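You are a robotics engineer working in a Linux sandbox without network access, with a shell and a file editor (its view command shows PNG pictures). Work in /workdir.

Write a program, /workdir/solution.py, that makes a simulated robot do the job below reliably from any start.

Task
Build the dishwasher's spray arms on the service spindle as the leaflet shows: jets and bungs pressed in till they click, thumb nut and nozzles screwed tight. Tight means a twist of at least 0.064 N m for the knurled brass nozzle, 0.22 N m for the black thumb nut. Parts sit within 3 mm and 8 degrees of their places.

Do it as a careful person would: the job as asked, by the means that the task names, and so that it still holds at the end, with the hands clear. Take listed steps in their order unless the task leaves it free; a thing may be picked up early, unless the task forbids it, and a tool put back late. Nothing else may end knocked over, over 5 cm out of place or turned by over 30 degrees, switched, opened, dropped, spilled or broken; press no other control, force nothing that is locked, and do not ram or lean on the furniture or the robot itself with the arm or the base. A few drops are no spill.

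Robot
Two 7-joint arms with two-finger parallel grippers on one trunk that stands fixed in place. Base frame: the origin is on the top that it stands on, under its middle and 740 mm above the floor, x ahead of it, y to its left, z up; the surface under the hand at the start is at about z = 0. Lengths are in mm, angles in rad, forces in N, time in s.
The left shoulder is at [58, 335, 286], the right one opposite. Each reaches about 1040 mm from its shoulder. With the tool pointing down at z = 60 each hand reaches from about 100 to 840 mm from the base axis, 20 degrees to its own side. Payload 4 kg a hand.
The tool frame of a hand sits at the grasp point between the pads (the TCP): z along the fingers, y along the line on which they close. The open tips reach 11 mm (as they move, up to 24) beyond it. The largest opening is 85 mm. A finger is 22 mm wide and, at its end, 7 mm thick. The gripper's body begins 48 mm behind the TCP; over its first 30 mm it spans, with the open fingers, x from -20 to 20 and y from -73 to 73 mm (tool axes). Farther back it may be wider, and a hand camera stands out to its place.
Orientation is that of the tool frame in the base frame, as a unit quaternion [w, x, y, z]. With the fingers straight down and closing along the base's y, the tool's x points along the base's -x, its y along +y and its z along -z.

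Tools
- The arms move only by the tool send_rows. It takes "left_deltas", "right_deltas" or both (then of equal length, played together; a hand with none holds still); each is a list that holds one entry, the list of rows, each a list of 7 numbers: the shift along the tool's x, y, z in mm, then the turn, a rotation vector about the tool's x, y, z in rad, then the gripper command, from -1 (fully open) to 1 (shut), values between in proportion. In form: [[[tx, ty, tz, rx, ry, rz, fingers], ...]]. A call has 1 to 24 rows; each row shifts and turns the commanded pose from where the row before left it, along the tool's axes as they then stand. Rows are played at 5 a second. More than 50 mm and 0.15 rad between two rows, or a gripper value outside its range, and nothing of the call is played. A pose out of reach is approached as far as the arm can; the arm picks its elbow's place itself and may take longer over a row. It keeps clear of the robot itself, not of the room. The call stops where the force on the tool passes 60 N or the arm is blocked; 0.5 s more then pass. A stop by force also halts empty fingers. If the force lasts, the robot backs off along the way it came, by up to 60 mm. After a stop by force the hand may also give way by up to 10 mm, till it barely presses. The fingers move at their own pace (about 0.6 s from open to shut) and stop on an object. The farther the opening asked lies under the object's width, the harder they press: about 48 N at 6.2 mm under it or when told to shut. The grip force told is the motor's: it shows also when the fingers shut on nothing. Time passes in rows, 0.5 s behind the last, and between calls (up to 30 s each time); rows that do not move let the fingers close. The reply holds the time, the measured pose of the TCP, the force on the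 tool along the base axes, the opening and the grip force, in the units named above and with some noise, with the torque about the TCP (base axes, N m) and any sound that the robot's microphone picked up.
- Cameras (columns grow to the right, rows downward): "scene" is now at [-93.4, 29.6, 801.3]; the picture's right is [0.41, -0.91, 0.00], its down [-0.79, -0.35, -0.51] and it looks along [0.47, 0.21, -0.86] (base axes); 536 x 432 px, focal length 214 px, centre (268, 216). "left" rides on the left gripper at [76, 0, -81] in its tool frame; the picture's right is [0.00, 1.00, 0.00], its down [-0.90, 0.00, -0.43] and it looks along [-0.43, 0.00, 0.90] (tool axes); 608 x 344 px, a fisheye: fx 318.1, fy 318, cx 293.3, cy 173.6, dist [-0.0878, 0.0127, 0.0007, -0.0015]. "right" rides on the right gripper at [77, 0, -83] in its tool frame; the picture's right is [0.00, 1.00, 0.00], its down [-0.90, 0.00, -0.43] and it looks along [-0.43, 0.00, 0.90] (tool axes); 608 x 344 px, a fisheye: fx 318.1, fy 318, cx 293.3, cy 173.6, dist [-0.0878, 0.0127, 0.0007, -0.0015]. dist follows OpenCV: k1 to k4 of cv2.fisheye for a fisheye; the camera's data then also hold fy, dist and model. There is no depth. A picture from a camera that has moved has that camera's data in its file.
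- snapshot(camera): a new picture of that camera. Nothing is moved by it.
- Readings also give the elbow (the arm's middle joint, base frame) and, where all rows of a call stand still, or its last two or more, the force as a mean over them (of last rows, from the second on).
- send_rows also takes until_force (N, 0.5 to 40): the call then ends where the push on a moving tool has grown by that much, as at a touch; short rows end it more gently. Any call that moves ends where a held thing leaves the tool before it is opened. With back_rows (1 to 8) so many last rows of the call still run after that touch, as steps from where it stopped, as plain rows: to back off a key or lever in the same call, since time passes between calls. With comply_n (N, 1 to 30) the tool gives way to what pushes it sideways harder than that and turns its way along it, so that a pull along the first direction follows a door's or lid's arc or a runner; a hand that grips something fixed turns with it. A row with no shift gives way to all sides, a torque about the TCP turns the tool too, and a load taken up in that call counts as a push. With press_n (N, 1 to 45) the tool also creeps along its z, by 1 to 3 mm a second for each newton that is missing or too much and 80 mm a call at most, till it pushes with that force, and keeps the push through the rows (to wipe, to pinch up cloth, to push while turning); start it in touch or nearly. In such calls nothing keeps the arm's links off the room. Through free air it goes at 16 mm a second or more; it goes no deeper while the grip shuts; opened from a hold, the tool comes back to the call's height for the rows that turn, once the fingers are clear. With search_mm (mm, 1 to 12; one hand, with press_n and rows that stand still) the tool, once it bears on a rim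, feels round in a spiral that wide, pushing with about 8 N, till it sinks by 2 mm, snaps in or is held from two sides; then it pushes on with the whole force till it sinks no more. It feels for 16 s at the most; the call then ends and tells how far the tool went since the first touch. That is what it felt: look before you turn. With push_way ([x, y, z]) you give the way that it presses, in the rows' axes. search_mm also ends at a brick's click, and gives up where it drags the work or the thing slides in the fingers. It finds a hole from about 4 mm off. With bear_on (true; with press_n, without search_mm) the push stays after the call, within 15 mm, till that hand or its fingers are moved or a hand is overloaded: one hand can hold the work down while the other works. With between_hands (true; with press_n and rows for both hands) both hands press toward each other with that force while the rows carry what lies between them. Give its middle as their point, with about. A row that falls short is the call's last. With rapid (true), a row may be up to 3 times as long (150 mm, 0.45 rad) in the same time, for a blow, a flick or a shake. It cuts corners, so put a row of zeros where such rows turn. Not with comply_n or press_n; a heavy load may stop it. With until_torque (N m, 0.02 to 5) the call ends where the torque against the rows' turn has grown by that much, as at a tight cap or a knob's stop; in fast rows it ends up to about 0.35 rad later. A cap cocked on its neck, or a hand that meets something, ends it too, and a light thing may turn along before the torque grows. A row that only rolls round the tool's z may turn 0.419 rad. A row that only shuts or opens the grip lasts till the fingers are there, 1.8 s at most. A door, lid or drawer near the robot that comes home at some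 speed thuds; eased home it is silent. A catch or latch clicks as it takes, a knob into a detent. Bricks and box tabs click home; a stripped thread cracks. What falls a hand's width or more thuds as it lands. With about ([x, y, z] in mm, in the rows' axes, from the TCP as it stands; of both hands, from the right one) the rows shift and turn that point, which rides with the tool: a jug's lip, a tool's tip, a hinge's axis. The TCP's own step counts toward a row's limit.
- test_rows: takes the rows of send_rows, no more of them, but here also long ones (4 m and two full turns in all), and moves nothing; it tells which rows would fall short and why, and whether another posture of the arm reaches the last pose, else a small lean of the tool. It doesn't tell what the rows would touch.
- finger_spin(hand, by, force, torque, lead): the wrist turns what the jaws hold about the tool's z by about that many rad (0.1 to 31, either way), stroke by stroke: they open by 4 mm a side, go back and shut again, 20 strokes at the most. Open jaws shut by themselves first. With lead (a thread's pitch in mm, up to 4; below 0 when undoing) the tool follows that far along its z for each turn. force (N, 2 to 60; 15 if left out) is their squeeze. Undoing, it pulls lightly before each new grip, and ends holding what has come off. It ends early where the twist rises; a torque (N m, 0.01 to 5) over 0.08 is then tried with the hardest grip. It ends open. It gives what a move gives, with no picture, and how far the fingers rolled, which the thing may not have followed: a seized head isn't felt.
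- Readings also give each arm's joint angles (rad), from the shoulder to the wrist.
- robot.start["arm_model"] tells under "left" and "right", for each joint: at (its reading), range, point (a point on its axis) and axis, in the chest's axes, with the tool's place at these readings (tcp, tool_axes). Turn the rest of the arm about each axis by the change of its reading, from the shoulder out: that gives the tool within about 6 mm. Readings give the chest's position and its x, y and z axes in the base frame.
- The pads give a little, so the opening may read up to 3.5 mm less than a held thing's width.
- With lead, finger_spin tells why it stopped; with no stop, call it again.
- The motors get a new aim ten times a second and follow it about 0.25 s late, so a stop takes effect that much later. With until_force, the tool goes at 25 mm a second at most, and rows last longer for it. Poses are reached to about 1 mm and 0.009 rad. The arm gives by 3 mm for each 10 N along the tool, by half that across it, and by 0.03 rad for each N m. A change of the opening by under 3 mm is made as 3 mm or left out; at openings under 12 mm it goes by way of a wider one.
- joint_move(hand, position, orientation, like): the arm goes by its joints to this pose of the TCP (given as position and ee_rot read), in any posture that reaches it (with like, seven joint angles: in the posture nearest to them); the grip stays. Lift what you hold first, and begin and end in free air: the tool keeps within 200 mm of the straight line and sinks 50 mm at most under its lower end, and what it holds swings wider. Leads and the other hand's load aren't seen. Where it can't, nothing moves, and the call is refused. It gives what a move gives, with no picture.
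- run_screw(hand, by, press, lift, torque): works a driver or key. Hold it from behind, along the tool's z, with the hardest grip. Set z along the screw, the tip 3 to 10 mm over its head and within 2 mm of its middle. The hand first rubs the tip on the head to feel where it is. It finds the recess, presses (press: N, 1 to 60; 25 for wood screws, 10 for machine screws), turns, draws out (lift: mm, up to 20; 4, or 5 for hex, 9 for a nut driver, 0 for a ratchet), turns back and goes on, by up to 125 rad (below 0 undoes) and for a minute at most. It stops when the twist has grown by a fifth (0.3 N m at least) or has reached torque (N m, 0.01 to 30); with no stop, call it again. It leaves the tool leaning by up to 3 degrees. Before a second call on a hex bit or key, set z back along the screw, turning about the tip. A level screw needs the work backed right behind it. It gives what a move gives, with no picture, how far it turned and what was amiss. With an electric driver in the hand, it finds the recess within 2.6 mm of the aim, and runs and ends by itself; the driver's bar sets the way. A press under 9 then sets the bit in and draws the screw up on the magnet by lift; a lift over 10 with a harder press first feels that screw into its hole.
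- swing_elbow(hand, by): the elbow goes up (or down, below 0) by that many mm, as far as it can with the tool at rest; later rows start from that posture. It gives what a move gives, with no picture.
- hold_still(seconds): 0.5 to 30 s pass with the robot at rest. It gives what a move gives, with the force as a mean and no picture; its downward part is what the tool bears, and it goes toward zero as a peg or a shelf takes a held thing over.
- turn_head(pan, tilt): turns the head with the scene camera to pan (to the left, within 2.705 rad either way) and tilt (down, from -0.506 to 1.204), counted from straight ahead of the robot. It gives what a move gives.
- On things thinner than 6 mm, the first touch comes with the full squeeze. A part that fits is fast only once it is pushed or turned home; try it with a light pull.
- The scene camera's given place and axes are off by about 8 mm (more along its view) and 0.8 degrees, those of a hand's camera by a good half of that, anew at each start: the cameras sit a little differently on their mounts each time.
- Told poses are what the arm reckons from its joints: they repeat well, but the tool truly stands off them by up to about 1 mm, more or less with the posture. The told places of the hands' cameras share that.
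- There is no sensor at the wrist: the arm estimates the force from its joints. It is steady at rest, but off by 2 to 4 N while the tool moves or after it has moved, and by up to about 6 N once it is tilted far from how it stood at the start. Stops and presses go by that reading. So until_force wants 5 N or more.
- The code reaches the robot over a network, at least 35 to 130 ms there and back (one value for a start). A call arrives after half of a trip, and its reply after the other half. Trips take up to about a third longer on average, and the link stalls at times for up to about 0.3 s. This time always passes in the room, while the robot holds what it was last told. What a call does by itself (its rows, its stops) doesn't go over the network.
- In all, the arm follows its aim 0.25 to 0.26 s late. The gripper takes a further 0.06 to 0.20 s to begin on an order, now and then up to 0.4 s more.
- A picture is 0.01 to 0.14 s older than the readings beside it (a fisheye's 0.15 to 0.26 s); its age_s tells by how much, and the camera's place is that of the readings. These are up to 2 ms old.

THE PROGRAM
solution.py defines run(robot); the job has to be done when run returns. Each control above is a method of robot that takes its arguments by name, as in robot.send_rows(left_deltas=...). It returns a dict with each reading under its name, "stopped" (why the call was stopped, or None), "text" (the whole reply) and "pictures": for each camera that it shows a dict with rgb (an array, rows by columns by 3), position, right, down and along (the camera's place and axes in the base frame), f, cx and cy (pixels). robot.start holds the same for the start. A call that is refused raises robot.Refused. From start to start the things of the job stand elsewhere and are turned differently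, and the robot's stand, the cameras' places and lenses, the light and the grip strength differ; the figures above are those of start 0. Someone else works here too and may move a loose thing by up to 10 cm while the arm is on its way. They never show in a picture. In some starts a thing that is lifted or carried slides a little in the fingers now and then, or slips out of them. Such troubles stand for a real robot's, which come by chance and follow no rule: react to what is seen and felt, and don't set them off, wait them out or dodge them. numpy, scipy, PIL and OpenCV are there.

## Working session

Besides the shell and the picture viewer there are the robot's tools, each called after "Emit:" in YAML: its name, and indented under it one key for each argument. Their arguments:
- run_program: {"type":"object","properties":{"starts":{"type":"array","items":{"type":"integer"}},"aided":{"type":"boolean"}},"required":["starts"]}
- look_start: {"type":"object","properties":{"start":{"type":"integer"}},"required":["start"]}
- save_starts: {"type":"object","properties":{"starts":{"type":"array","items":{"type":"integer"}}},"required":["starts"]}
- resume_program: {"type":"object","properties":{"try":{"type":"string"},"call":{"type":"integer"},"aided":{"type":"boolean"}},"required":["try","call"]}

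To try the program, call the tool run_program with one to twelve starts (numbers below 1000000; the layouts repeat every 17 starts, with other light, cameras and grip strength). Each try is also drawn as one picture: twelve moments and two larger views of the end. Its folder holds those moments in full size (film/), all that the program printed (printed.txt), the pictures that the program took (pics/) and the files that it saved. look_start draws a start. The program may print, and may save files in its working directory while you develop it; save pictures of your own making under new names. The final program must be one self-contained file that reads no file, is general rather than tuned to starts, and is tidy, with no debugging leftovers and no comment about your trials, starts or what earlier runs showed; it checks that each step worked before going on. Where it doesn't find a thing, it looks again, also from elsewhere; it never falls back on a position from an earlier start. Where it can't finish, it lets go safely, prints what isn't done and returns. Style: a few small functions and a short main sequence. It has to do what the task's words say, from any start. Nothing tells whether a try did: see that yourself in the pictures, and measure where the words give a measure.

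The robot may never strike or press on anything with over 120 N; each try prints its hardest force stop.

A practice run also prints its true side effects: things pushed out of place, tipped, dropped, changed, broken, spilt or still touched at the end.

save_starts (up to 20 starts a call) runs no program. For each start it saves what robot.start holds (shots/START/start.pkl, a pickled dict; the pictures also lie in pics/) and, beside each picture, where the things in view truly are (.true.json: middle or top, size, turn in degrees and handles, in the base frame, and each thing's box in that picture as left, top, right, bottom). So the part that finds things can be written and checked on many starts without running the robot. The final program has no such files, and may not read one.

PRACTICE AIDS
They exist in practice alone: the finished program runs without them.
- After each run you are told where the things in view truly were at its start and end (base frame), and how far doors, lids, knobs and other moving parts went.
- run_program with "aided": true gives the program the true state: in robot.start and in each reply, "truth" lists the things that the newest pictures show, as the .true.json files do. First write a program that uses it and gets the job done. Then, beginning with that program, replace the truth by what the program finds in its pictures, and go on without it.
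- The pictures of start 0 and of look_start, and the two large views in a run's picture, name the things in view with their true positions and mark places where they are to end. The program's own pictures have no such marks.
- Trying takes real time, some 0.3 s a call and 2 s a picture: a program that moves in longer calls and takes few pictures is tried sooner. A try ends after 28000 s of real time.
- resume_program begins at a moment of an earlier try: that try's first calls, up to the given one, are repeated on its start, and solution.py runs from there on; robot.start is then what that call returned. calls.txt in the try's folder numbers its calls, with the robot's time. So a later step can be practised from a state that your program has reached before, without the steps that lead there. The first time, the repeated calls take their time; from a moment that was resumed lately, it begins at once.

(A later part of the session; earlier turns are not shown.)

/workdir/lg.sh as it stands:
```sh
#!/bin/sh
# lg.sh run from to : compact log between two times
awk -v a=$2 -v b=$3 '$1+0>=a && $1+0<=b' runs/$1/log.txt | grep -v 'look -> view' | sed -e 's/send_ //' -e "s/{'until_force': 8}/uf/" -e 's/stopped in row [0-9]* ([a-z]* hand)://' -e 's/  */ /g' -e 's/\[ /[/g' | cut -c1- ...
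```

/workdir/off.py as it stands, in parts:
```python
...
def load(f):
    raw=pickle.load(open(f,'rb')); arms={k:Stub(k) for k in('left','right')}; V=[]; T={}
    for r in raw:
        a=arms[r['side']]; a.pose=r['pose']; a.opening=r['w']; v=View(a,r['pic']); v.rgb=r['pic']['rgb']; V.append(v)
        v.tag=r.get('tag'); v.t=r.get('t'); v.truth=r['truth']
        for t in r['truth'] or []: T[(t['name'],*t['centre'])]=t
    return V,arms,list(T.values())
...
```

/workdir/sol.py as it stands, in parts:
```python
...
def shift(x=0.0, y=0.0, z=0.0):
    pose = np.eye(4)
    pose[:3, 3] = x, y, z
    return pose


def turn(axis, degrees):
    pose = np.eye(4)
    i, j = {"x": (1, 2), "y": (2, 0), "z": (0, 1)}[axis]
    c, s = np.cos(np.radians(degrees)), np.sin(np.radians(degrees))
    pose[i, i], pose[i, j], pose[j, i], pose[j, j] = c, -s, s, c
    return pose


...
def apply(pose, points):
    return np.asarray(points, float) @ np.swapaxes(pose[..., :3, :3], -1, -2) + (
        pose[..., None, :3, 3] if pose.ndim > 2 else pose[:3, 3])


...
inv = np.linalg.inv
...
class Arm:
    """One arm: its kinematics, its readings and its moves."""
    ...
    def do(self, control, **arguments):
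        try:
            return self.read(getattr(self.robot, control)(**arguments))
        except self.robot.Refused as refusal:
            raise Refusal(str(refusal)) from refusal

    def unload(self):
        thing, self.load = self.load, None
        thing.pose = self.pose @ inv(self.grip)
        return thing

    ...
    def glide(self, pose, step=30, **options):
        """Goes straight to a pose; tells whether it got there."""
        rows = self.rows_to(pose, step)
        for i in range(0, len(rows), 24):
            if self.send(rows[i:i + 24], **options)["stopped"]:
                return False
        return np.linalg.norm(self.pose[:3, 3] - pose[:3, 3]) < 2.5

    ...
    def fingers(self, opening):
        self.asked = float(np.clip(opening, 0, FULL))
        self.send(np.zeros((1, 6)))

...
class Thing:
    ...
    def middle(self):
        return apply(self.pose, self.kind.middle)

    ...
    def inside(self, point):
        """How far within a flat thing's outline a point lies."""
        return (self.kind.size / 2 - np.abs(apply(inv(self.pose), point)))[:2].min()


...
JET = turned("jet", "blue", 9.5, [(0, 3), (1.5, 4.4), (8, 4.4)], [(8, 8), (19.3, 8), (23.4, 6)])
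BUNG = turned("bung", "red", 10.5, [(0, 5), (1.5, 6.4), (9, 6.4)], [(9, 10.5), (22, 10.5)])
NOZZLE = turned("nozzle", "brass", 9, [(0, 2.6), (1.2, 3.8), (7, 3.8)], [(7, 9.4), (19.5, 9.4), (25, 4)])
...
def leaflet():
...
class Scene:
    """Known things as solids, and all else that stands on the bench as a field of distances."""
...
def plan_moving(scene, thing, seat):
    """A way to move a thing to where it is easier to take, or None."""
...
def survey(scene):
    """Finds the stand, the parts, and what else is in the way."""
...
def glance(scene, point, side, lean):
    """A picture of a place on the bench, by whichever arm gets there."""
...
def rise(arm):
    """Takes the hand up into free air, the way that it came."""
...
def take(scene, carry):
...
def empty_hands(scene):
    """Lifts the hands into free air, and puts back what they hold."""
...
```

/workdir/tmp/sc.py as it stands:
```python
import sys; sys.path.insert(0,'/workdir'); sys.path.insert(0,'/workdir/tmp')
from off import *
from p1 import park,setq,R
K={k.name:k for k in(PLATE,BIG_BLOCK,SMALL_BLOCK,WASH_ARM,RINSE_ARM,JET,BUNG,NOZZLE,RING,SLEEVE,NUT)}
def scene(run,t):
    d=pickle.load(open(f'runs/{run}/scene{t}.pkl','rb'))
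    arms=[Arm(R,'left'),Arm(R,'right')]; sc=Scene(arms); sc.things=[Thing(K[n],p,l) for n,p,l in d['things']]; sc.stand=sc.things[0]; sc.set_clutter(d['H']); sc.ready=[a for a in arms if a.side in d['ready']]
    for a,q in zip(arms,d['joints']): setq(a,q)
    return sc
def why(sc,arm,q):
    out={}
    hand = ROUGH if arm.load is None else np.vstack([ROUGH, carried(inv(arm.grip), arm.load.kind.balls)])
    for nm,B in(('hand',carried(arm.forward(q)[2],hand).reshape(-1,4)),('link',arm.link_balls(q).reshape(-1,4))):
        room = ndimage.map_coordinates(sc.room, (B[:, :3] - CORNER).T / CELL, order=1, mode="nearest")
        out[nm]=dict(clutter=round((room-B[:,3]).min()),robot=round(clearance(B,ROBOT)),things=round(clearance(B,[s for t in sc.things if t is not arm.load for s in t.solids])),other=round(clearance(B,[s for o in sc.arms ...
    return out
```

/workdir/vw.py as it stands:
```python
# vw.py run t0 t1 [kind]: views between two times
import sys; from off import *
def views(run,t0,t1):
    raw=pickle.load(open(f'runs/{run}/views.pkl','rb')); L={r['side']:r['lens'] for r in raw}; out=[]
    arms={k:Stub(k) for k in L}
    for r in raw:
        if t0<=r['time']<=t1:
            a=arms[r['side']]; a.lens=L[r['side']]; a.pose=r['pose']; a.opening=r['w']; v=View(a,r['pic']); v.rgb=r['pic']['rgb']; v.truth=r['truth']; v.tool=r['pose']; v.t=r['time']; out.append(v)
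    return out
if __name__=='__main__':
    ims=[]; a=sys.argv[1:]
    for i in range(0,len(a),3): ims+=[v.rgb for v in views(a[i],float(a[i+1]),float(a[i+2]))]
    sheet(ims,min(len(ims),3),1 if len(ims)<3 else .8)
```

View /workdir/runs/026_start39/film.png

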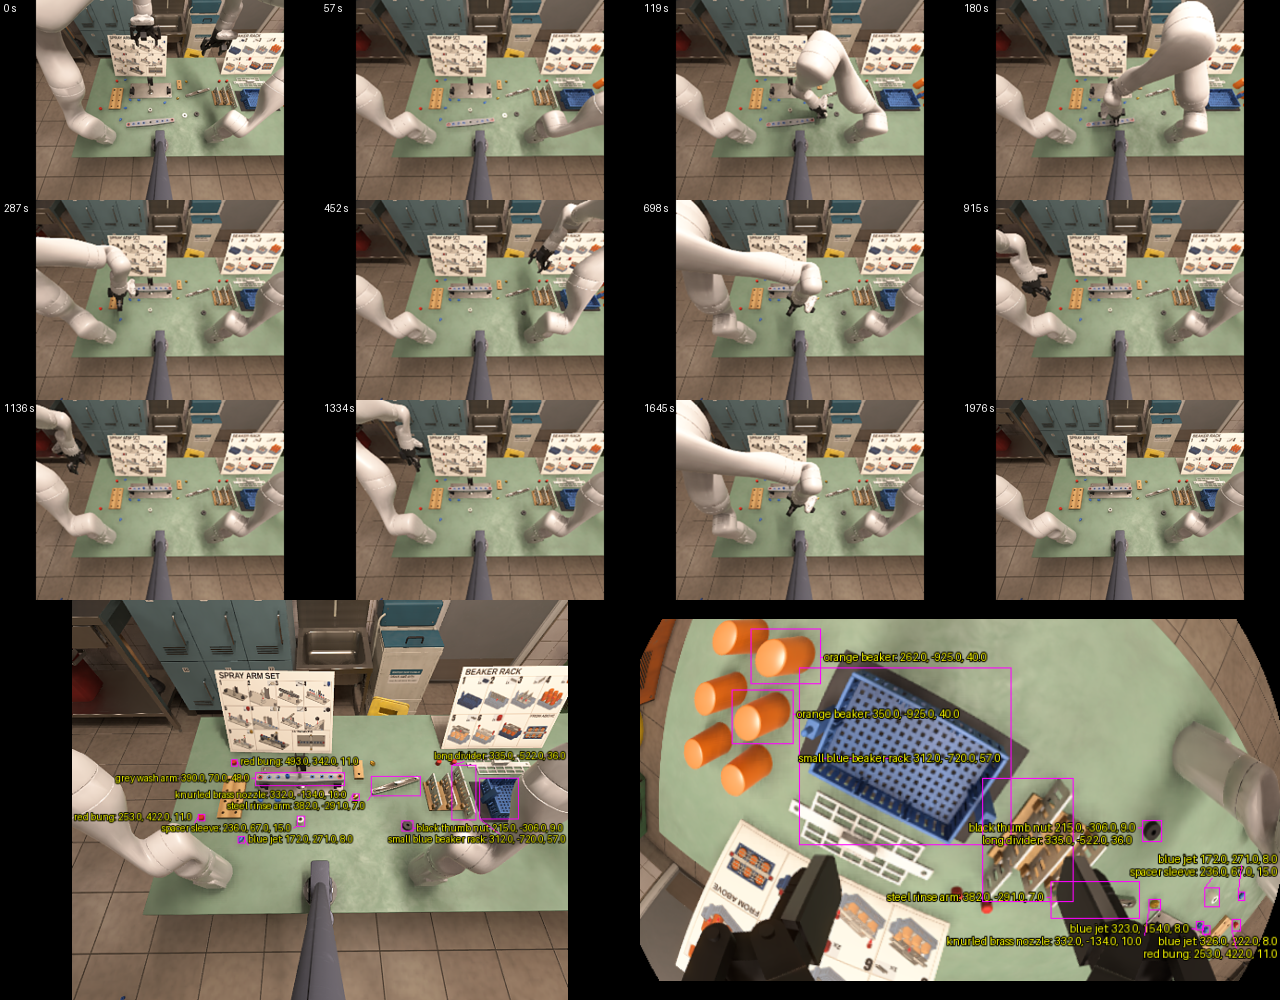

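```bash
cd /workdir; cat > tmp/drop_tail.py <<'E'

def _run(robot):
    scene = Scene([Arm(robot, "left"), Arm(robot, "right")]); survey(scene)
    dice = np.random.default_rng(int(scene.stand.middle[1] * 10) % 1000)
    parts = [t for t in scene.things if t.kind in (JET, BUNG, NOZZLE) and scene.stand.inside(t.middle) < -30]
    hs = [20, 60, 100, 40] * 3
    for thing, h in zip(parts, hs):
        seat = [s for s in leaflet() if s.kind is thing.kind][0]
        try:
            carry = plan_moving(scene, thing, seat)
            if not carry: continue
            take(scene, carry); arm = carry.take.arm
            tilt = dice.uniform(10, 40) * (h > 25) + 8
            goal = shift(z=h) @ carry.take.pose
            mid = apply(goal @ inv(arm.grip), thing.kind.middle)
            goal = goal @ turn('y', -tilt) 
            goal = shift(*(mid - apply(goal @ inv(arm.grip), thing.kind.middle))) @ goal
            arm.glide(goal, 25); at = apply(arm.pose @ inv(arm.grip), thing.kind.middle)
            arm.unload(); arm.fingers(60); arm.do('hold_still', seconds=5); rise(arm)
            scene.things.remove(thing)
            others = [t.middle for t in scene.things if t.kind is thing.kind]
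            seen = []
            for side in (60, -60):
                glance(scene, at * [1, 1, 0], side, 0)
                seen += [np.array(t['centre']) for t in _S['truth'] or [] if thing.kind.name in t['name']]
            new = [p for p in seen if all(np.linalg.norm(p - o) > 5 for o in others)]
            if new:
                p = min(new, key=lambda p: np.linalg.norm(p - at)); print(thing.kind.name, 'h', h, 'tilt %.0f' % tilt, 'went %.0f' % np.linalg.norm((p - at)[:2]))
                scene.things.append(Thing(thing.kind, shift(*p) @ shift(*-thing.kind.middle)))
            else: print(thing.kind.name, 'h', h, 'not seen')
        except Setback as e:
            print('setback', e)
            try: empty_hands(scene)
            except Setback: pass
E
cat sol.py dev.py tmp/drop_tail.py > solution.py
```

```text
(no output)
```

Emit:
run_program:
  starts: [36,39,42,45]
  aided: true

```text
start 36: the program ran to its end; ended at 339 s after 158 calls; force stops 0; side effects: none; picture: runs/027_start36/film.png
truly, at the start (base frame, mm): bearing ring middle [512.0, -237.0, 5.0], turned 132.0 degrees; grey wash arm middle [198.0, 127.0, 11.0], turned -127.0 degrees; spacer sleeve middle [117.0, -223.0, 15.0], turned 91.0 degrees; steel rinse arm middle [329.0, -236.0, 7.0], turned 57.0 degrees; blue jet middle [405.0, 156.0, 16.0], turned 179.0 degrees; blue jet middle [350.0, 247.0, 8.0], turned -7.0 degrees; blue jet middle [489.0, 320.0, 8.0], turned -126.0 degrees; blue jet middle [283.0, 417.0, 8.0], turned 119.0 degrees; blue jet middle [422.0, 109.0, 16.0], turned 30.0 degrees; blue jet middle [520.0, 277.0, 8.0], turned 174.0 degrees; red bung middle [179.0, 382.0, 11.0], turned -91.0 degrees; red bung middle [200.0, 325.0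, 11.0], turned -154.0 degrees; knurled brass nozzle middle [298.0, -80.0, 10.0], turned 161.0 degrees; knurled brass nozzle middle [522.0, 180.0, 10.0], turned 109.0 degrees; black thumb nut middle [238.0, -59.0, 9.0], turned -175.0 degrees; spray arm leaflet middle [656.0, 60.0, 133.0], turned -92.0 degrees
truly, at the end (base frame, mm): bearing ring middle [512.0, -237.0, 5.0], turned 132.0 degrees; grey wash arm middle [198.0, 127.0, 11.0], turned -127.0 degrees; spacer sleeve middle [117.0, -223.0, 15.0], turned 91.0 degrees; steel rinse arm middle [329.0, -236.0, 7.0], turned 57.0 degrees; blue jet middle [405.0, 156.0, 16.0], turned 179.0 degrees; blue jet middle [349.0, 241.0, 8.0], turned -97.0 degrees; blue jet middle [359.0, 262.0, 8.0], turned -1.0 degrees; blue jet middle [337.0, 394.0, 8.0], turned -167.0 degrees; blue jet middle [422.0, 109.0, 16.0], turned 30.0 degrees; blue jet middle [504.0, 278.0, 8.0], turned 86.0 degrees; red bung middle [151.0, 310.0, 11.0], turned 4.0 degrees; knurled brass nozzle middle [282.0, -76.0, 11.0], turned 169.0 degrees; knurled brass nozzle middle [526.0, 279.0, 11.0], turned -25.0 degrees; black thumb nut middle [238.0, -59.0, 9.0], turned -175.0 degrees; small blue beaker rack middle [312.0, -720.0, 57.0], turned -90.0 degrees; short divider middle [335.0, -418.0, 36.0], turned 0.0 degrees
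setback the jet slipped
jet h 60 tilt 25 went 58
jet h 100 tilt 28 went 17
setback the bung is no longer there
bung h 20 tilt 8 went 52
nozzle h 60 tilt 20 went 52
nozzle h 100 tilt 40 went 18
time 338, cpu 29

start 39: the program ran to its end; ended at 410 s after 200 calls; force stops 0; side effects: none; picture: runs/027_start39/film.png
truly, at the start (base frame, mm): bearing ring middle [199.0, -173.0, 5.0], turned -158.0 degrees; grey wash arm middle [148.0, 63.0, 11.0], turned 96.0 degrees; spacer sleeve middle [236.0, 67.0, 15.0], turned -51.0 degrees; steel rinse arm middle [382.0, -291.0, 7.0], turned 108.0 degrees; blue jet middle [510.0, 277.0, 8.0], turned -61.0 degrees; blue jet middle [323.0, 154.0, 8.0], turned -101.0 degrees; blue jet middle [300.0, -38.0, 8.0], turned -48.0 degrees; blue jet middle [172.0, 271.0, 8.0], turned 151.0 degrees; blue jet middle [259.0, 249.0, 8.0], turned 93.0 degrees; blue jet middle [326.0, 222.0, 8.0], turned 50.0 degrees; red bung middle [493.0, 342.0, 11.0], turned -35.0 degrees; red bung middle [253.0, 422.0, 11.0], turned 88.0 degrees; knurled brass nozzle middle [484.0, -214.0, 10.0], turned -146.0 degrees; knurled brass nozzle middle [332.0, -134.0, 10.0], turned -52.0 degrees; black thumb nut middle [205.0, -256.0, 9.0], turned -137.0 degrees; short divider middle [335.0, -418.0, 36.0], turned 0.0 degrees
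truly, at the end (base frame, mm): 
jet h 20 tilt 8 went 66
jet h 60 tilt 25 went 12
jet h 100 not seen
jet h 40 not seen
bung h 20 not seen
bung h 60 not seen
nozzle h 100 not seen
nozzle h 40 not seen
time 410, cpu 29

start 42: the program ran to its end; ended at 418 s after 199 calls; force stops 0; side effects: none; picture: runs/027_start42/film.png
truly, at the start (base frame, mm): bearing ring middle [330.0, -247.0, 5.0], turned -77.0 degrees; grey wash arm middle [255.0, -30.0, 11.0], turned -90.0 degrees; spacer sleeve middle [462.0, -308.0, 15.0], turned 178.0 degrees; steel rinse arm middle [228.0, -395.0, 7.0], turned -138.0 degrees; blue jet middle [169.0, 44.0, 8.0], turned 169.0 degrees; blue jet middle [511.0, 98.0, 8.0], turned 136.0 degrees; blue jet middle [293.0, 369.0, 8.0], turned 64.0 degrees; blue jet middle [472.0, 43.0, 16.0], turned -38.0 degrees; blue jet middle [256.0, 170.0, 8.0], turned -155.0 degrees; blue jet middle [304.0, 106.0, 8.0], turned -73.0 degrees; red bung middle [69.0, 133.0, 11.0], turned 54.0 degrees; red bung middle [95.0, 48.0, 11.0], turned 26.0 degrees; knurled brass nozzle middle [340.0, -62.0, 17.0], turned 71.0 degrees; knurled brass nozzle middle [167.0, -85.0, 10.0], turned 141.0 degrees; black thumb nut middle [509.0, -83.0, 9.0], turned 128.0 degrees; spray arm leaflet middle [656.0, -33.0, 133.0], turned -90.0 degrees
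truly, at the end (base frame, mm): 
jet h 20 tilt 8 went 38
jet h 60 tilt 31 went 56
jet h 100 tilt 33 went 22
jet h 40 tilt 29 went 10
jet h 20 tilt 8 went 33
setback no free way for the left arm
setback no free way for the left arm
nozzle h 40 not seen
time 418, cpu 35

start 45: the program ran to its end; ended at 373 s after 175 calls; force stops 0; side effects: none; picture: runs/027_start45/film.png
truly, at the start (base frame, mm): bearing ring middle [273.0, -221.0, 5.0], turned 125.0 degrees; grey wash arm middle [216.0, 33.0, 11.0], turned 124.0 degrees; spacer sleeve middle [365.0, -152.0, 15.0], turned 20.0 degrees; steel rinse arm middle [488.0, -262.0, 7.0], turned -36.0 degrees; blue jet middle [195.0, 219.0, 8.0], turned -22.0 degrees; blue jet middle [241.0, 225.0, 8.0], turned -170.0 degrees; blue jet middle [464.0, 354.0, 8.0], turned -125.0 degrees; blue jet middle [309.0, 241.0, 8.0], turned -43.0 degrees; blue jet middle [422.0, 82.0, 16.0], turned -158.0 degrees; blue jet middle [383.0, -24.0, 16.0], turned 37.0 degrees; red bung middle [518.0, 196.0, 11.0], turned -175.0 degrees; red bung middle [513.0, 151.0, 11.0], turned 83.0 degrees; knurled brass nozzle middle [376.0, 118.0, 18.0], turned -22.0 degrees; knurled brass nozzle middle [195.0, -225.0, 10.0], turned 37.0 degrees; black thumb nut middle [517.0, 87.0, 9.0], turned 134.0 degrees; short divider middle [335.0, -418.0, 36.0], turned 0.0 degrees
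truly, at the end (base frame, mm): 
setback no free way for the right arm
jet h 60 tilt 22 went 82
jet h 100 not seen
jet h 40 not seen
bung h 20 not seen
bung h 60 not seen
nozzle h 100 not seen
time 372, cpu 29
```

```bash
cd /workdir; ./lg.sh 027_start39 150 260 170 | tail -50; python3 - <<'E'
import pickle
for r in pickle.load(open('/workdir/runs/027_start39/views.pkl','rb')): print(round(r['time']), r['side'], None if r['truth'] is None else len(r['truth']), end=' | ')
E
python3 vw.py 027_start39 200 260
```

```text
 165.2 #70 l [259.7 237.9 27.3] F [0.4 1.5 0.2] w 16.1 
 166.4 #71 l [259.6 237.7 39.6] F [0.4 2.1 -1.6] w 16.1 
 168.2 #72 l [259.7 238. 174.4] F [-0.7 1.7 0.3] w 16.1 
 169.6 #73 l [260.2 231.8 79.9] F [-1.1 1.5 0.5] w 16.1 
 170.9 #74 l [260.3 232. 80.4] F [-0.5 0.7 -0.1] w 59.5 
 176.5 #75 hold_ r {'seconds': 5} [240.3 -699.9 339.6] F [0.2 -0.7 1.9] w 60.5 
 177.7 #76 l [260.2 232.1 92.4] F [-0.2 1.5 0.5] w 59.5 
 178.8 #77 l [259.7 231.6 163. ] F [1.3 1.9 0.1] w 59.5 
 182.3 #78 joint l [293.8 275.8 187.8] F [-0.7 -0.1 1.3] w 59.5 
 183.4 #79 l [293.9 275.7 187.9] F [-0.7 -0.1 1.3] w 85.2 
 187.8 #81 joint l [265.7 205.8 188.3] F [-1.5 1.2 1.1] w 85.2 
 188.6 #82 l [265.7 205.9 188.5] F [-1.4 1.2 1.1] w 85.2 
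 188.6 plan_moving -> jet [299.6 -38.2 8. ] tilt 90 hd -45.2 by left tilt 0/0 grip 0.0 cost 0.1/1.1 spare 14/14 to [271.2 -50.3 25.5] (1.0s)
 188.6 take [298.8 -37.3 25.5]
 192.9 #84 joint l [298.5 -37.6 178.9] F [-0.9 0.6 1.5] w 85.2 
 194.5 #85 l [299.6 -37. 70.8] F [-2.1 0. 0.7] w 29.5 
 194.5 close_look -> jet [299.7 -37.5 8. ] tilt 90 hd -48.3 moved [0.1 0.6 -0. ] TRUE err [-0.3 0.5 -0. ] tilt 90 yaw -48 (0.2s)
 196.0 #87 l [299. -36.9 54.4] F [-0.5 0.9 0.9] w 29.5 
 198.2 #88 l uf [298.8 -36.6 25.9] F [-1. 0.6 0.2] w 29.5 
 199.4 #89 l [298.6 -36.8 26. ] F [-1.3 0.7 0. ] w 16.1 
 200.6 #90 l [298.4 -36.3 38.1] F [-1.1 1.4 -0.1] w 16.1 
 202.3 #91 l [298.8 -36.9 179.6] F [-1.1 -0.1 0.5] w 16.1 
 204.0 #92 l [304.9 -43.4 123.8] F [1.3 0.4 -0.2] w 16.1 
 205.4 #93 l [304.7 -43.3 123.6] F [0.9 0.4 0.4] w 60.5 heard: thud
 210.9 #94 hold_ r {'seconds': 5} [240.3 -699.9 339.6] F [0.1 -0.8 2. ] w 60.5 
 211.9 #95 l [304.8 -43.1 135.3] F [0.6 1.1 1. ] w 60.5 
 212.9 #96 l [304.5 -42.9 171.5] F [1.6 -0.1 0.2] w 60.5 
 215.4 #97 joint l [343.7 -36. 188.8] F [0.5 0. 1.4] w 60.5 
 216.6 #98 l [343.6 -36. 188.8] F [0.5 0. 1.4] w 85.2 
 222.1 #100 joint l [280.7 -76.9 188.3] F [-1.6 1. -0.6] w 85.2 
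 222.9 #101 l [280.7 -76.9 188.4] F [-1.5 1. -0.7] w 85.2 
 222.9 plan_moving -> jet [509.8 277.5 8. ] tilt 90 hd -61.1 by left tilt 0/0 grip 0.0 cost 0.4/1.4 spare 14/14 to [480. 428.5 25.5] (1.3s)
 222.9 take [509.3 278.6 25.5]
 227.6 #103 joint l [509.5 279.2 179.5] F [-1.5 0. 0.6] w 85.2 
 229.1 #104 l [508.6 278.4 69. ] F [0.1 0.8 0.5] w 29.5 
 229.1 close_look -> jet [509.9 277.6 8. ] tilt 90 hd -60.4 moved [0. 0.1 -0. ] (0.2s)
 230.5 #106 l [510. 277.9 56.4] F [-0.9 0.3 -0.5] w 29.5 
 232.7 #107 l uf [509.2 278.6 24.8] F [-1.5 0.8 -0.3] w 29.5 
 233.6 #108 l [509.3 278.6 25.1] F [-1.5 0.8 0. ] w 16.1 
 234.6 #109 l [509.5 278.6 37. ] F [-0.6 2.1 -0.3] w 16.1 
 236.4 #110 l [508.9 279.3 179.9] F [-0.4 0.4 0.1] w 16.1 
 238.1 #111 l [512. 273.2 63.5] F [0.1 0.7 -0.6] w 16.1 
 239.2 #112 l [512.4 273.2 63.8] F [0.8 0.8 -0.1] w 60.5 
 244.8 #113 hold_ r {'seconds': 5} [240.3 -699.9 339.6] F [0.1 -0.8 1.8] w 60.5 
 246.0 #114 l [512.6 272.8 76.1] F [-0.4 0.9 -0.4] w 60.5 
 247.3 #115 l [512.3 272.4 173.4] F [-0.9 0.3 0.2] w 60.5 
 250.5 #116 joint l [518. 292.2 249.7] F [-0.7 0.5 0.1] w 60.5 
 253.7 #117 joint l [535.8 312.3 188.2] F [0. -0.8 1.9] w 60.5 
 254.7 #118 l [535.8 312.1 188.2] F [0.7 -1.9 -0.1] w 85.2 
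 258.1 #120 joint l [526.7 276.2 263. ] F [-0.3 -0.2 -0.8] w 85.2 
15 left 16 | 18 left 16 | 21 left 16 | 24 left 16 | 26 left 16 | 30 left 16 | 37 left 16 | 42 left 16 | 46 left 16 | 52 left 16 | 60 right 16 | 65 right 16 | 68 right 16 | 71 right 16 | 78 right 16 | 83 right 16 | 88 right 16 | 94 right 16 | 113 right 15 | 150 left 16 | 155 left 16 | 160 left 16 | 183 left 16 | 189 left 16 | 194 left 16 | 217 left 0 | 223 left 0 | 229 left 0 | 255 left 0 | 262 left 0 | 268 left 0 | 292 left 0 | 299 left 0 | 305 left 0 | 327 left 0 | 332 left 0 | 339 left 0 | 361 left 0 | 368 left 0 | 374 left 0 | 401 left 0 | 410 left 0 | 
```

View /workdir/tmp/m.png

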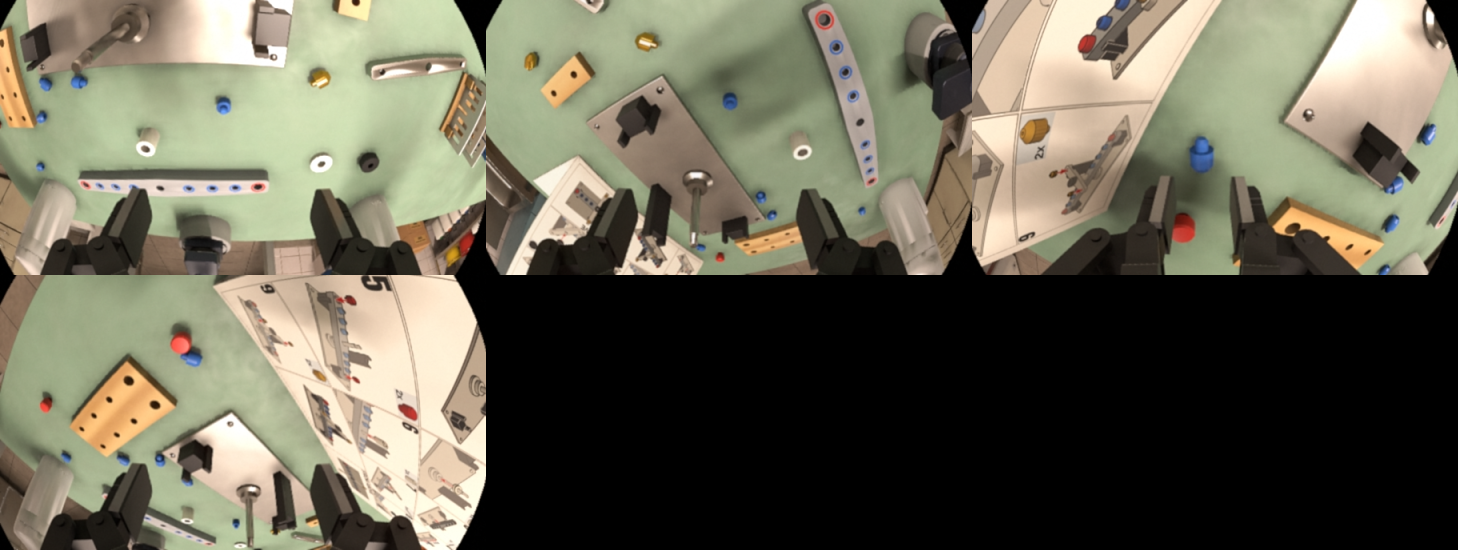

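```bash
cd /workdir; sed -n 120,128p runs/026_start39/calls.txt | cut -c1-200; cat > tmp/slip.py <<'E'
import numpy as np
OPEN = XXX
def run(robot):
    f = 1 - 2 * OPEN / 85
    def go(rows):
        r = robot.send_rows(right_deltas=[rows]); print(r['right_position'], r['right_opening'], r['right_grasp_force'], r['stopped'], [l for l in r['text'].split('\n') if 'heard' in l]); return r
    r = go([[0, 0, 0, 0, 0, 0, f]])
    from scipy.spatial.transform import Rotation
    w, x, y, z = r['right_ee_rot']; up = Rotation.from_quat([x, y, z, w]).as_matrix()[2]
    go([[*(up * 6).tolist(), 0, 0, 0, f]] * 2)
    r = go([[*(up * 23.2).tolist(), 0, 0, 0, f]] * 6)
    for i in range(8):
        s = robot.snapshot(camera='scene'); s2 = robot.snapshot(camera='right')
        print(s.get('time'), [t['centre'] for t in s2.get('truth', []) if 'jet' in t['name']])
    r = robot.hold_still(seconds=4); print([l for l in r['text'].split('\n') if 'heard' in l])
E
sed 's/XXX/0/' tmp/slip.py > solution.py
```

```text
120 251.4 s snapshot
121 252.7 s send_rows
122 254.9 s send_rows
123 256.0 s send_rows
124 257.0 s send_rows
125 258.8 s send_rows
126 262.0 s joint_move
127 265.1 s joint_move
128 268.8 s joint_move
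```

Emit:
resume_program:
  try: "026_start39"
  call: 122
  aided: true

```text
start 39: the program ran to its end; ended at 265 s after 20 calls; force stops 0; side effects: none; picture: runs/028_start39/film.png
truly, at the start (base frame, mm): bearing ring middle [199.0, -173.0, 5.0], turned -158.0 degrees; grey wash arm middle [148.0, 63.0, 11.0], turned 96.0 degrees; spacer sleeve middle [236.0, 67.0, 15.0], turned -51.0 degrees; steel rinse arm middle [382.0, -291.0, 7.0], turned 108.0 degrees; blue jet middle [510.0, 277.0, 8.0], turned -61.0 degrees; blue jet middle [323.0, 154.0, 8.0], turned -101.0 degrees; blue jet middle [300.0, -38.0, 8.0], turned -48.0 degrees; blue jet middle [172.0, 271.0, 8.0], turned 151.0 degrees; blue jet middle [259.0, 249.0, 8.0], turned 93.0 degrees; blue jet middle [326.0, 222.0, 8.0], turned 50.0 degrees; red bung middle [493.0, 342.0, 11.0], turned -35.0 degrees; red bung middle [253.0, 422.0, 11.0], turned 88.0 degrees; knurled brass nozzle middle [484.0, -214.0, 10.0], turned -146.0 degrees; knurled brass nozzle middle [332.0, -134.0, 10.0], turned -52.0 degrees; black thumb nut middle [205.0, -256.0, 9.0], turned -137.0 degrees; short divider middle [335.0, -418.0, 36.0], turned 0.0 degrees
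truly, at the end (base frame, mm): bearing ring middle [391.0, 70.0, 33.0], turned -34.0 degrees; grey wash arm middle [390.0, 70.0, 48.0], turned 90.0 degrees; spacer sleeve middle [236.0, 67.0, 15.0], turned -51.0 degrees; steel rinse arm middle [382.0, -291.0, 7.0], turned 108.0 degrees; blue jet middle [510.0, 277.0, 8.0], turned -61.0 degrees; blue jet middle [323.0, 154.0, 8.0], turned -101.0 degrees; blue jet middle [390.0, 115.0, 63.0], turned 169.0 degrees; blue jet middle [172.0, 271.0, 8.0], turned 151.0 degrees; blue jet middle [296.0, 424.0, 8.0], turned -171.0 degrees; blue jet middle [326.0, 222.0, 8.0], turned 50.0 degrees; red bung middle [493.0, 342.0, 11.0], turned -35.0 degrees; red bung middle [254.0, 423.0, 11.0], turned 88.0 degrees; knurled brass nozzle middle [484.0, -214.0, 10.0], turned -146.0 degrees; knurled brass nozzle middle [332.0, -134.0, 10.0], turned -52.0 degrees; black thumb nut middle [215.0, -306.0, 9.0], turned -138.0 degrees; spray arm leaflet middle [643.0, 155.0, 133.0], turned -92.0 degrees
[259.3, 237.3, 27.5] 16.1 44.9 None []
[259.2, 237.9, 39.6] 16.1 44.7 None []
[259.7, 237.2, 179.2] 0.0 35.8 stopped in row 6 (right hand): the held thing left the tool; the commanded pose is now the measured one ['heard: thud']
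None [[510.0, 277.0, 8.0], [323.0, 154.0, 8.0], [390.0, 115.0, 63.0], [172.0, 271.0, 8.0], [272.0, 409.0, 21.0], [326.0, 222.0, 8.0]]
None [[510.0, 277.0, 8.0], [323.0, 154.0, 8.0], [390.0, 115.0, 63.0], [172.0, 271.0, 8.0], [278.0, 425.0, 9.0], [326.0, 222.0, 8.0]]
None [[510.0, 277.0, 8.0], [323.0, 154.0, 8.0], [390.0, 115.0, 63.0], [172.0, 271.0, 8.0], [285.0, 423.0, 8.0], [326.0, 222.0, 8.0]]
None [[510.0, 277.0, 8.0], [323.0, 154.0, 8.0], [390.0, 115.0, 63.0], [172.0, 271.0, 8.0], [290.0, 424.0, 8.0], [326.0, 222.0, 8.0]]
None [[510.0, 277.0, 8.0], [323.0, 154.0, 8.0], [390.0, 115.0, 63.0], [172.0, 271.0, 8.0], [293.0, 424.0, 8.0], [326.0, 222.0, 8.0]]
None [[510.0, 277.0, 8.0], [323.0, 154.0, 8.0], [390.0, 115.0, 63.0], [172.0, 271.0, 8.0], [295.0, 424.0, 8.0], [326.0, 222.0, 8.0]]
None [[510.0, 277.0, 8.0], [323.0, 154.0, 8.0], [390.0, 115.0, 63.0], [172.0, 271.0, 8.0], [296.0, 424.0, 8.0], [326.0, 222.0, 8.0]]
None [[510.0, 277.0, 8.0], [323.0, 154.0, 8.0], [390.0, 115.0, 63.0], [172.0, 271.0, 8.0], [296.0, 424.0, 8.0], [326.0, 222.0, 8.0]]
[]
```

```bash
cd /workdir; sed 's/XXX/14/' tmp/slip.py > solution.py
```

```text
(no output)
```

Emit:
resume_program:
  try: "026_start39"
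  call: 122
  aided: true

```text
start 39: the program ran to its end; ended at 265 s after 20 calls; force stops 0; side effects: wa jet4 is still touched; picture: runs/029_start39/film.png
truly, at the start (base frame, mm): bearing ring middle [199.0, -173.0, 5.0], turned -158.0 degrees; grey wash arm middle [148.0, 63.0, 11.0], turned 96.0 degrees; spacer sleeve middle [236.0, 67.0, 15.0], turned -51.0 degrees; steel rinse arm middle [382.0, -291.0, 7.0], turned 108.0 degrees; blue jet middle [510.0, 277.0, 8.0], turned -61.0 degrees; blue jet middle [323.0, 154.0, 8.0], turned -101.0 degrees; blue jet middle [300.0, -38.0, 8.0], turned -48.0 degrees; blue jet middle [172.0, 271.0, 8.0], turned 151.0 degrees; blue jet middle [259.0, 249.0, 8.0], turned 93.0 degrees; blue jet middle [326.0, 222.0, 8.0], turned 50.0 degrees; red bung middle [493.0, 342.0, 11.0], turned -35.0 degrees; red bung middle [253.0, 422.0, 11.0], turned 88.0 degrees; knurled brass nozzle middle [484.0, -214.0, 10.0], turned -146.0 degrees; knurled brass nozzle middle [332.0, -134.0, 10.0], turned -52.0 degrees; black thumb nut middle [205.0, -256.0, 9.0], turned -137.0 degrees; short divider middle [335.0, -418.0, 36.0], turned 0.0 degrees
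truly, at the end (base frame, mm): grey wash arm middle [390.0, 70.0, 48.0], turned 90.0 degrees; spacer sleeve middle [236.0, 67.0, 15.0], turned -51.0 degrees; steel rinse arm middle [382.0, -291.0, 7.0], turned 108.0 degrees; blue jet middle [510.0, 277.0, 8.0], turned -61.0 degrees; blue jet middle [323.0, 154.0, 8.0], turned -101.0 degrees; blue jet middle [390.0, 115.0, 63.0], turned 169.0 degrees; blue jet middle [172.0, 271.0, 8.0], turned 151.0 degrees; blue jet middle [259.0, 249.0, 160.0], turned -130.0 degrees; blue jet middle [326.0, 222.0, 8.0], turned 50.0 degrees; red bung middle [493.0, 342.0, 11.0], turned -35.0 degrees; red bung middle [253.0, 422.0, 11.0], turned 88.0 degrees; knurled brass nozzle middle [332.0, -134.0, 10.0], turned -52.0 degrees; black thumb nut middle [215.0, -306.0, 9.0], turned -138.0 degrees; spray arm leaflet middle [643.0, 155.0, 133.0], turned -92.0 degrees
[259.4, 237.3, 27.6] 16.1 16.4 None []
[259.3, 238.0, 40.1] 16.1 16.1 None []
[259.4, 237.8, 179.1] 16.1 15.9 None []
None [[510.0, 277.0, 8.0], [323.0, 154.0, 8.0], [390.0, 115.0, 63.0], [172.0, 271.0, 8.0], [259.0, 249.0, 159.0], [326.0, 222.0, 8.0]]
None [[510.0, 277.0, 8.0], [323.0, 154.0, 8.0], [390.0, 115.0, 63.0], [172.0, 271.0, 8.0], [259.0, 249.0, 160.0], [326.0, 222.0, 8.0]]
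None [[510.0, 277.0, 8.0], [323.0, 154.0, 8.0], [390.0, 115.0, 63.0], [172.0, 271.0, 8.0], [259.0, 249.0, 160.0], [326.0, 222.0, 8.0]]
None [[510.0, 277.0, 8.0], [323.0, 154.0, 8.0], [390.0, 115.0, 63.0], [172.0, 271.0, 8.0], [259.0, 249.0, 160.0], [326.0, 222.0, 8.0]]
None [[510.0, 277.0, 8.0], [323.0, 154.0, 8.0], [390.0, 115.0, 63.0], [172.0, 271.0, 8.0], [259.0, 249.0, 160.0], [326.0, 222.0, 8.0]]
None [[510.0, 277.0, 8.0], [323.0, 154.0, 8.0], [390.0, 115.0, 63.0], [172.0, 271.0, 8.0], [259.0, 249.0, 160.0], [326.0, 222.0, 8.0]]
None [[510.0, 277.0, 8.0], [323.0, 154.0, 8.0], [390.0, 115.0, 63.0], [172.0, 271.0, 8.0], [259.0, 249.0, 160.0], [326.0, 222.0, 8.0]]
None [[510.0, 277.0, 8.0], [323.0, 154.0, 8.0], [390.0, 115.0, 63.0], [172.0, 271.0, 8.0], [259.0, 249.0, 160.0], [326.0, 222.0, 8.0]]
[]
```

```bash
cd /workdir; ./lg.sh 026_start36 1220 1228 120; ./lg.sh 026_start42 188 194 120; ./lg.sh 026_start44 732 742 120; sed -e 's/XXX/16.8/' -e 's/right_/left_/g' -e "s/'right'/'left'/" -e "s/'jet'/'nozzle'/" -e 's/range(8)/range(3)/' tmp/slip.py > solution.py
```

```text
 1220.5 #466 l [285.8 -76.6 72.3] F [0.1 0.9 -0.1] w 32.3 
 1220.5 close_look -> nozzle [298.3 -80.6 9.3] tilt 90 hd -19.7 moved [-0.3 0.2 -0. ] (0.2s)
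 1221.9 #468 l [286.3 -75.6 59.1] F [0.1 1.6 -0.7] w 32.3 
 1224.0 #469 l uf [285.7 -76.7 27. ] F [0.3 2.2 -1.6] w 32.3 
 1225.2 #470 l [285.7 -76.7 27.1] F [0.3 2. -1.4] w 18.7 
 1226.2 #471 l [285.8 -76.4 39.3] F [-0.3 2.8 -1.7] w 18.7 
 1227.9 #472 l [285.4 -76.2 178.9] F [0.8 0.9 -0.9] w 0.0 heard: thud | the held thing left the tool; the commanded pose
 1227.9 !! SETBACK the nozzle slipped
 1227.9 seek ('nozzle', array([297.8, -80.7, 160.8]))
 189.7 #87 r uf [256.4 9.1 27.1] F [2.4 1.7 1.4] w 54.7 
 191.3 #88 r [256.1 8.8 26.9] F [0.3 1.6 0.3] w 39.6 
 192.5 #89 r [256. 8.4 38.8] F [-0.2 2.2 -2.2] w 39.6 
 193.7 #90 r [256.3 8.6 119.9] F [0.9 2.2 -0.2] w 0.0 the held thing left the tool; the commanded pose is now the measur
 193.7 !! SETBACK the wash arm slipped
 732.0 #367 r [406.4 362.7 81. ] F [-1.1 -0.8 2.2] w 34.7 
 732.0 close_look -> bung [407.6 364.5 11. ] tilt 0 hd 62.5 moved [-1.7 -0.4 -0. ] (0.2s)
 733.4 #369 r [405. 361.5 64.8] F [0.3 0.9 3.4] w 34.7 
 735.5 #370 r uf [404.2 362. 36.5] F [1.8 0. 1.7] w 34.7 
 736.7 #371 r [403.9 362.1 37.7] F [0.3 -1.6 2.3] w 20.7 
 737.6 #372 r [404.1 363. 50. ] F [-0.5 0. 3. ] w 20.7 
 739.5 #373 r [403.2 362.9 177.7] F [-1.5 -0.4 2.2] w 20.7 
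 739.5 insert ('bung', 0, -146, array([392. , -172.9, 92.8]))
 742.0 #374 joint r [436.2 303.8 176.6] F [0. -0.7 2.2] w 0.0 heard: thud | stopped (right hand): the held thing left th
 742.0 !! SETBACK the bung slipped
 742.0 seek ('bung', array([440. , 305.5, 150.9]))
```

Emit:
resume_program:
  try: "026_start36"
  call: 469
  aided: true

```text
start 36: the program ran to its end; ended at 1243 s after 10 calls; force stops 0; side effects: wa nozzle0 is still touched; picture: runs/030_start36/film.png
truly, at the start (base frame, mm): bearing ring middle [512.0, -237.0, 5.0], turned 132.0 degrees; grey wash arm middle [198.0, 127.0, 11.0], turned -127.0 degrees; spacer sleeve middle [117.0, -223.0, 15.0], turned 91.0 degrees; steel rinse arm middle [329.0, -236.0, 7.0], turned 57.0 degrees; blue jet middle [405.0, 156.0, 16.0], turned 179.0 degrees; blue jet middle [350.0, 247.0, 8.0], turned -7.0 degrees; blue jet middle [489.0, 320.0, 8.0], turned -126.0 degrees; blue jet middle [283.0, 417.0, 8.0], turned 119.0 degrees; blue jet middle [422.0, 109.0, 16.0], turned 30.0 degrees; blue jet middle [520.0, 277.0, 8.0], turned 174.0 degrees; red bung middle [179.0, 382.0, 11.0], turned -91.0 degrees; red bung middle [200.0, 325.0, 11.0], turned -154.0 degrees; knurled brass nozzle middle [298.0, -80.0, 10.0], turned 161.0 degrees; knurled brass nozzle middle [522.0, 180.0, 10.0], turned 109.0 degrees; black thumb nut middle [238.0, -59.0, 9.0], turned -175.0 degrees; spray arm leaflet middle [656.0, 60.0, 133.0], turned -92.0 degrees
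truly, at the end (base frame, mm): bearing ring middle [390.0, 70.0, 33.0], turned 163.0 degrees; grey wash arm middle [390.0, 70.0, 48.0], turned 90.0 degrees; spacer sleeve middle [391.0, 70.0, 74.0], turned 89.0 degrees; steel rinse arm middle [390.0, 70.0, 96.0], turned 0.0 degrees; blue jet middle [390.0, -10.0, 64.0], turned -102.0 degrees; blue jet middle [390.0, 183.0, 63.0], turned 61.0 degrees; blue jet middle [390.0, 115.0, 63.0], turned 49.0 degrees; blue jet middle [390.0, 150.0, 63.0], turned 43.0 degrees; blue jet middle [390.0, 25.0, 63.0], turned -107.0 degrees; blue jet middle [390.0, -43.0, 63.0], turned -129.0 degrees; red bung middle [390.0, -76.0, 61.0], turned -86.0 degrees; red bung middle [390.0, 216.0, 61.0], turned -154.0 degrees; knurled brass nozzle middle [296.0, -81.0, 173.0], turned 157.0 degrees; knurled brass nozzle middle [473.0, 70.0, 109.0], turned 73.0 degrees; black thumb nut middle [390.0, 70.0, 112.0], turned -142.0 degrees; small blue beaker rack middle [312.0, -720.0, 57.0], turned -90.0 degrees
[285.8, -76.8, 38.9] 18.7 17.0 None []
[285.6, -76.4, 51.0] 18.7 17.2 None []
[285.0, -76.4, 190.8] 18.7 16.4 None []
None [[296.0, -81.0, 173.0], [473.0, 70.0, 109.0]]
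None [[296.0, -81.0, 173.0], [473.0, 70.0, 109.0]]
None [[296.0, -81.0, 173.0], [473.0, 70.0, 109.0]]
[]
```

```bash
cd /workdir; sed -e 's/XXX/9.7/' -e 's/range(8)/range(3)/' tmp/slip.py > solution.py
```

```text
(no output)
```

Emit:
resume_program:
  try: "026_start39"
  call: 122
  aided: true

```text
start 39: the program ran to its end; ended at 264 s after 10 calls; force stops 0; side effects: wa jet4 is still touched; picture: runs/031_start39/film.png
truly, at the start (base frame, mm): bearing ring middle [199.0, -173.0, 5.0], turned -158.0 degrees; grey wash arm middle [148.0, 63.0, 11.0], turned 96.0 degrees; spacer sleeve middle [236.0, 67.0, 15.0], turned -51.0 degrees; steel rinse arm middle [382.0, -291.0, 7.0], turned 108.0 degrees; blue jet middle [510.0, 277.0, 8.0], turned -61.0 degrees; blue jet middle [323.0, 154.0, 8.0], turned -101.0 degrees; blue jet middle [300.0, -38.0, 8.0], turned -48.0 degrees; blue jet middle [172.0, 271.0, 8.0], turned 151.0 degrees; blue jet middle [259.0, 249.0, 8.0], turned 93.0 degrees; blue jet middle [326.0, 222.0, 8.0], turned 50.0 degrees; red bung middle [493.0, 342.0, 11.0], turned -35.0 degrees; red bung middle [253.0, 422.0, 11.0], turned 88.0 degrees; knurled brass nozzle middle [484.0, -214.0, 10.0], turned -146.0 degrees; knurled brass nozzle middle [332.0, -134.0, 10.0], turned -52.0 degrees; black thumb nut middle [205.0, -256.0, 9.0], turned -137.0 degrees; short divider middle [335.0, -418.0, 36.0], turned 0.0 degrees
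truly, at the end (base frame, mm): grey wash arm middle [390.0, 70.0, 48.0], turned 90.0 degrees; spacer sleeve middle [236.0, 67.0, 15.0], turned -51.0 degrees; steel rinse arm middle [382.0, -291.0, 7.0], turned 108.0 degrees; blue jet middle [510.0, 277.0, 8.0], turned -61.0 degrees; blue jet middle [323.0, 154.0, 8.0], turned -101.0 degrees; blue jet middle [390.0, 115.0, 63.0], turned 169.0 degrees; blue jet middle [172.0, 271.0, 8.0], turned 151.0 degrees; blue jet middle [259.0, 248.0, 160.0], turned -4.0 degrees; blue jet middle [326.0, 222.0, 8.0], turned 50.0 degrees; red bung middle [493.0, 342.0, 11.0], turned -35.0 degrees; red bung middle [253.0, 422.0, 11.0], turned 88.0 degrees; knurled brass nozzle middle [332.0, -134.0, 10.0], turned -52.0 degrees; black thumb nut middle [215.0, -306.0, 9.0], turned -138.0 degrees; spray arm leaflet middle [643.0, 155.0, 133.0], turned -92.0 degrees
[259.3, 237.3, 27.5] 16.1 30.7 None []
[259.2, 238.0, 40.0] 16.1 30.5 None []
[259.4, 237.5, 179.3] 16.1 30.3 None []
None [[510.0, 277.0, 8.0], [323.0, 154.0, 8.0], [390.0, 115.0, 63.0], [172.0, 271.0, 8.0], [259.0, 249.0, 160.0], [326.0, 222.0, 8.0]]
None [[510.0, 277.0, 8.0], [323.0, 154.0, 8.0], [390.0, 115.0, 63.0], [172.0, 271.0, 8.0], [259.0, 248.0, 160.0], [326.0, 222.0, 8.0]]
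None [[510.0, 277.0, 8.0], [323.0, 154.0, 8.0], [390.0, 115.0, 63.0], [172.0, 271.0, 8.0], [259.0, 248.0, 160.0], [326.0, 222.0, 8.0]]
[]
```

```bash
cd /workdir; sed -e 's/XXX/0/' -e 's/range(8)/range(2)/' -e 's/r = go(\[\[0, 0, 0, 0, 0, 0, f\]\])/r = go([[0, 0, 0, 0, 0, 0, f]] * 2)/' tmp/slip.py > solution.py; grep -n "r = go" solution.py
```

```text
7:    r = go([[0, 0, 0, 0, 0, 0, f]] * 2)
11:    r = go([[*(up * 23.2).tolist(), 0, 0, 0, f]] * 6)
```

Emit:
resume_program:
  try: "026_start39"
  call: 122
  aided: true

```text
start 39: the program ran to its end; ended at 264 s after 8 calls; force stops 0; side effects: wa jet4 is still touched; picture: runs/032_start39/film.png
truly, at the start (base frame, mm): bearing ring middle [199.0, -173.0, 5.0], turned -158.0 degrees; grey wash arm middle [148.0, 63.0, 11.0], turned 96.0 degrees; spacer sleeve middle [236.0, 67.0, 15.0], turned -51.0 degrees; steel rinse arm middle [382.0, -291.0, 7.0], turned 108.0 degrees; blue jet middle [510.0, 277.0, 8.0], turned -61.0 degrees; blue jet middle [323.0, 154.0, 8.0], turned -101.0 degrees; blue jet middle [300.0, -38.0, 8.0], turned -48.0 degrees; blue jet middle [172.0, 271.0, 8.0], turned 151.0 degrees; blue jet middle [259.0, 249.0, 8.0], turned 93.0 degrees; blue jet middle [326.0, 222.0, 8.0], turned 50.0 degrees; red bung middle [493.0, 342.0, 11.0], turned -35.0 degrees; red bung middle [253.0, 422.0, 11.0], turned 88.0 degrees; knurled brass nozzle middle [484.0, -214.0, 10.0], turned -146.0 degrees; knurled brass nozzle middle [332.0, -134.0, 10.0], turned -52.0 degrees; black thumb nut middle [205.0, -256.0, 9.0], turned -137.0 degrees; short divider middle [335.0, -418.0, 36.0], turned 0.0 degrees
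truly, at the end (base frame, mm): grey wash arm middle [390.0, 70.0, 48.0], turned 90.0 degrees; spacer sleeve middle [236.0, 67.0, 15.0], turned -51.0 degrees; steel rinse arm middle [382.0, -291.0, 7.0], turned 108.0 degrees; blue jet middle [510.0, 277.0, 8.0], turned -61.0 degrees; blue jet middle [323.0, 154.0, 8.0], turned -101.0 degrees; blue jet middle [390.0, 115.0, 63.0], turned 169.0 degrees; blue jet middle [172.0, 271.0, 8.0], turned 151.0 degrees; blue jet middle [259.0, 248.0, 159.0], turned 5.0 degrees; blue jet middle [326.0, 222.0, 8.0], turned 50.0 degrees; red bung middle [493.0, 342.0, 11.0], turned -35.0 degrees; red bung middle [253.0, 422.0, 11.0], turned 88.0 degrees; knurled brass nozzle middle [332.0, -134.0, 10.0], turned -52.0 degrees; black thumb nut middle [215.0, -306.0, 9.0], turned -138.0 degrees; spray arm leaflet middle [643.0, 155.0, 133.0], turned -92.0 degrees
[259.3, 237.3, 27.5] 16.1 44.9 None []
[259.4, 237.4, 40.0] 16.1 44.7 None []
[259.0, 237.4, 179.2] 16.1 44.5 None []
None [[510.0, 277.0, 8.0], [323.0, 154.0, 8.0], [390.0, 115.0, 63.0], [172.0, 271.0, 8.0], [259.0, 248.0, 159.0], [326.0, 222.0, 8.0]]
None [[510.0, 277.0, 8.0], [323.0, 154.0, 8.0], [390.0, 115.0, 63.0], [172.0, 271.0, 8.0], [259.0, 248.0, 159.0], [326.0, 222.0, 8.0]]
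[]
```

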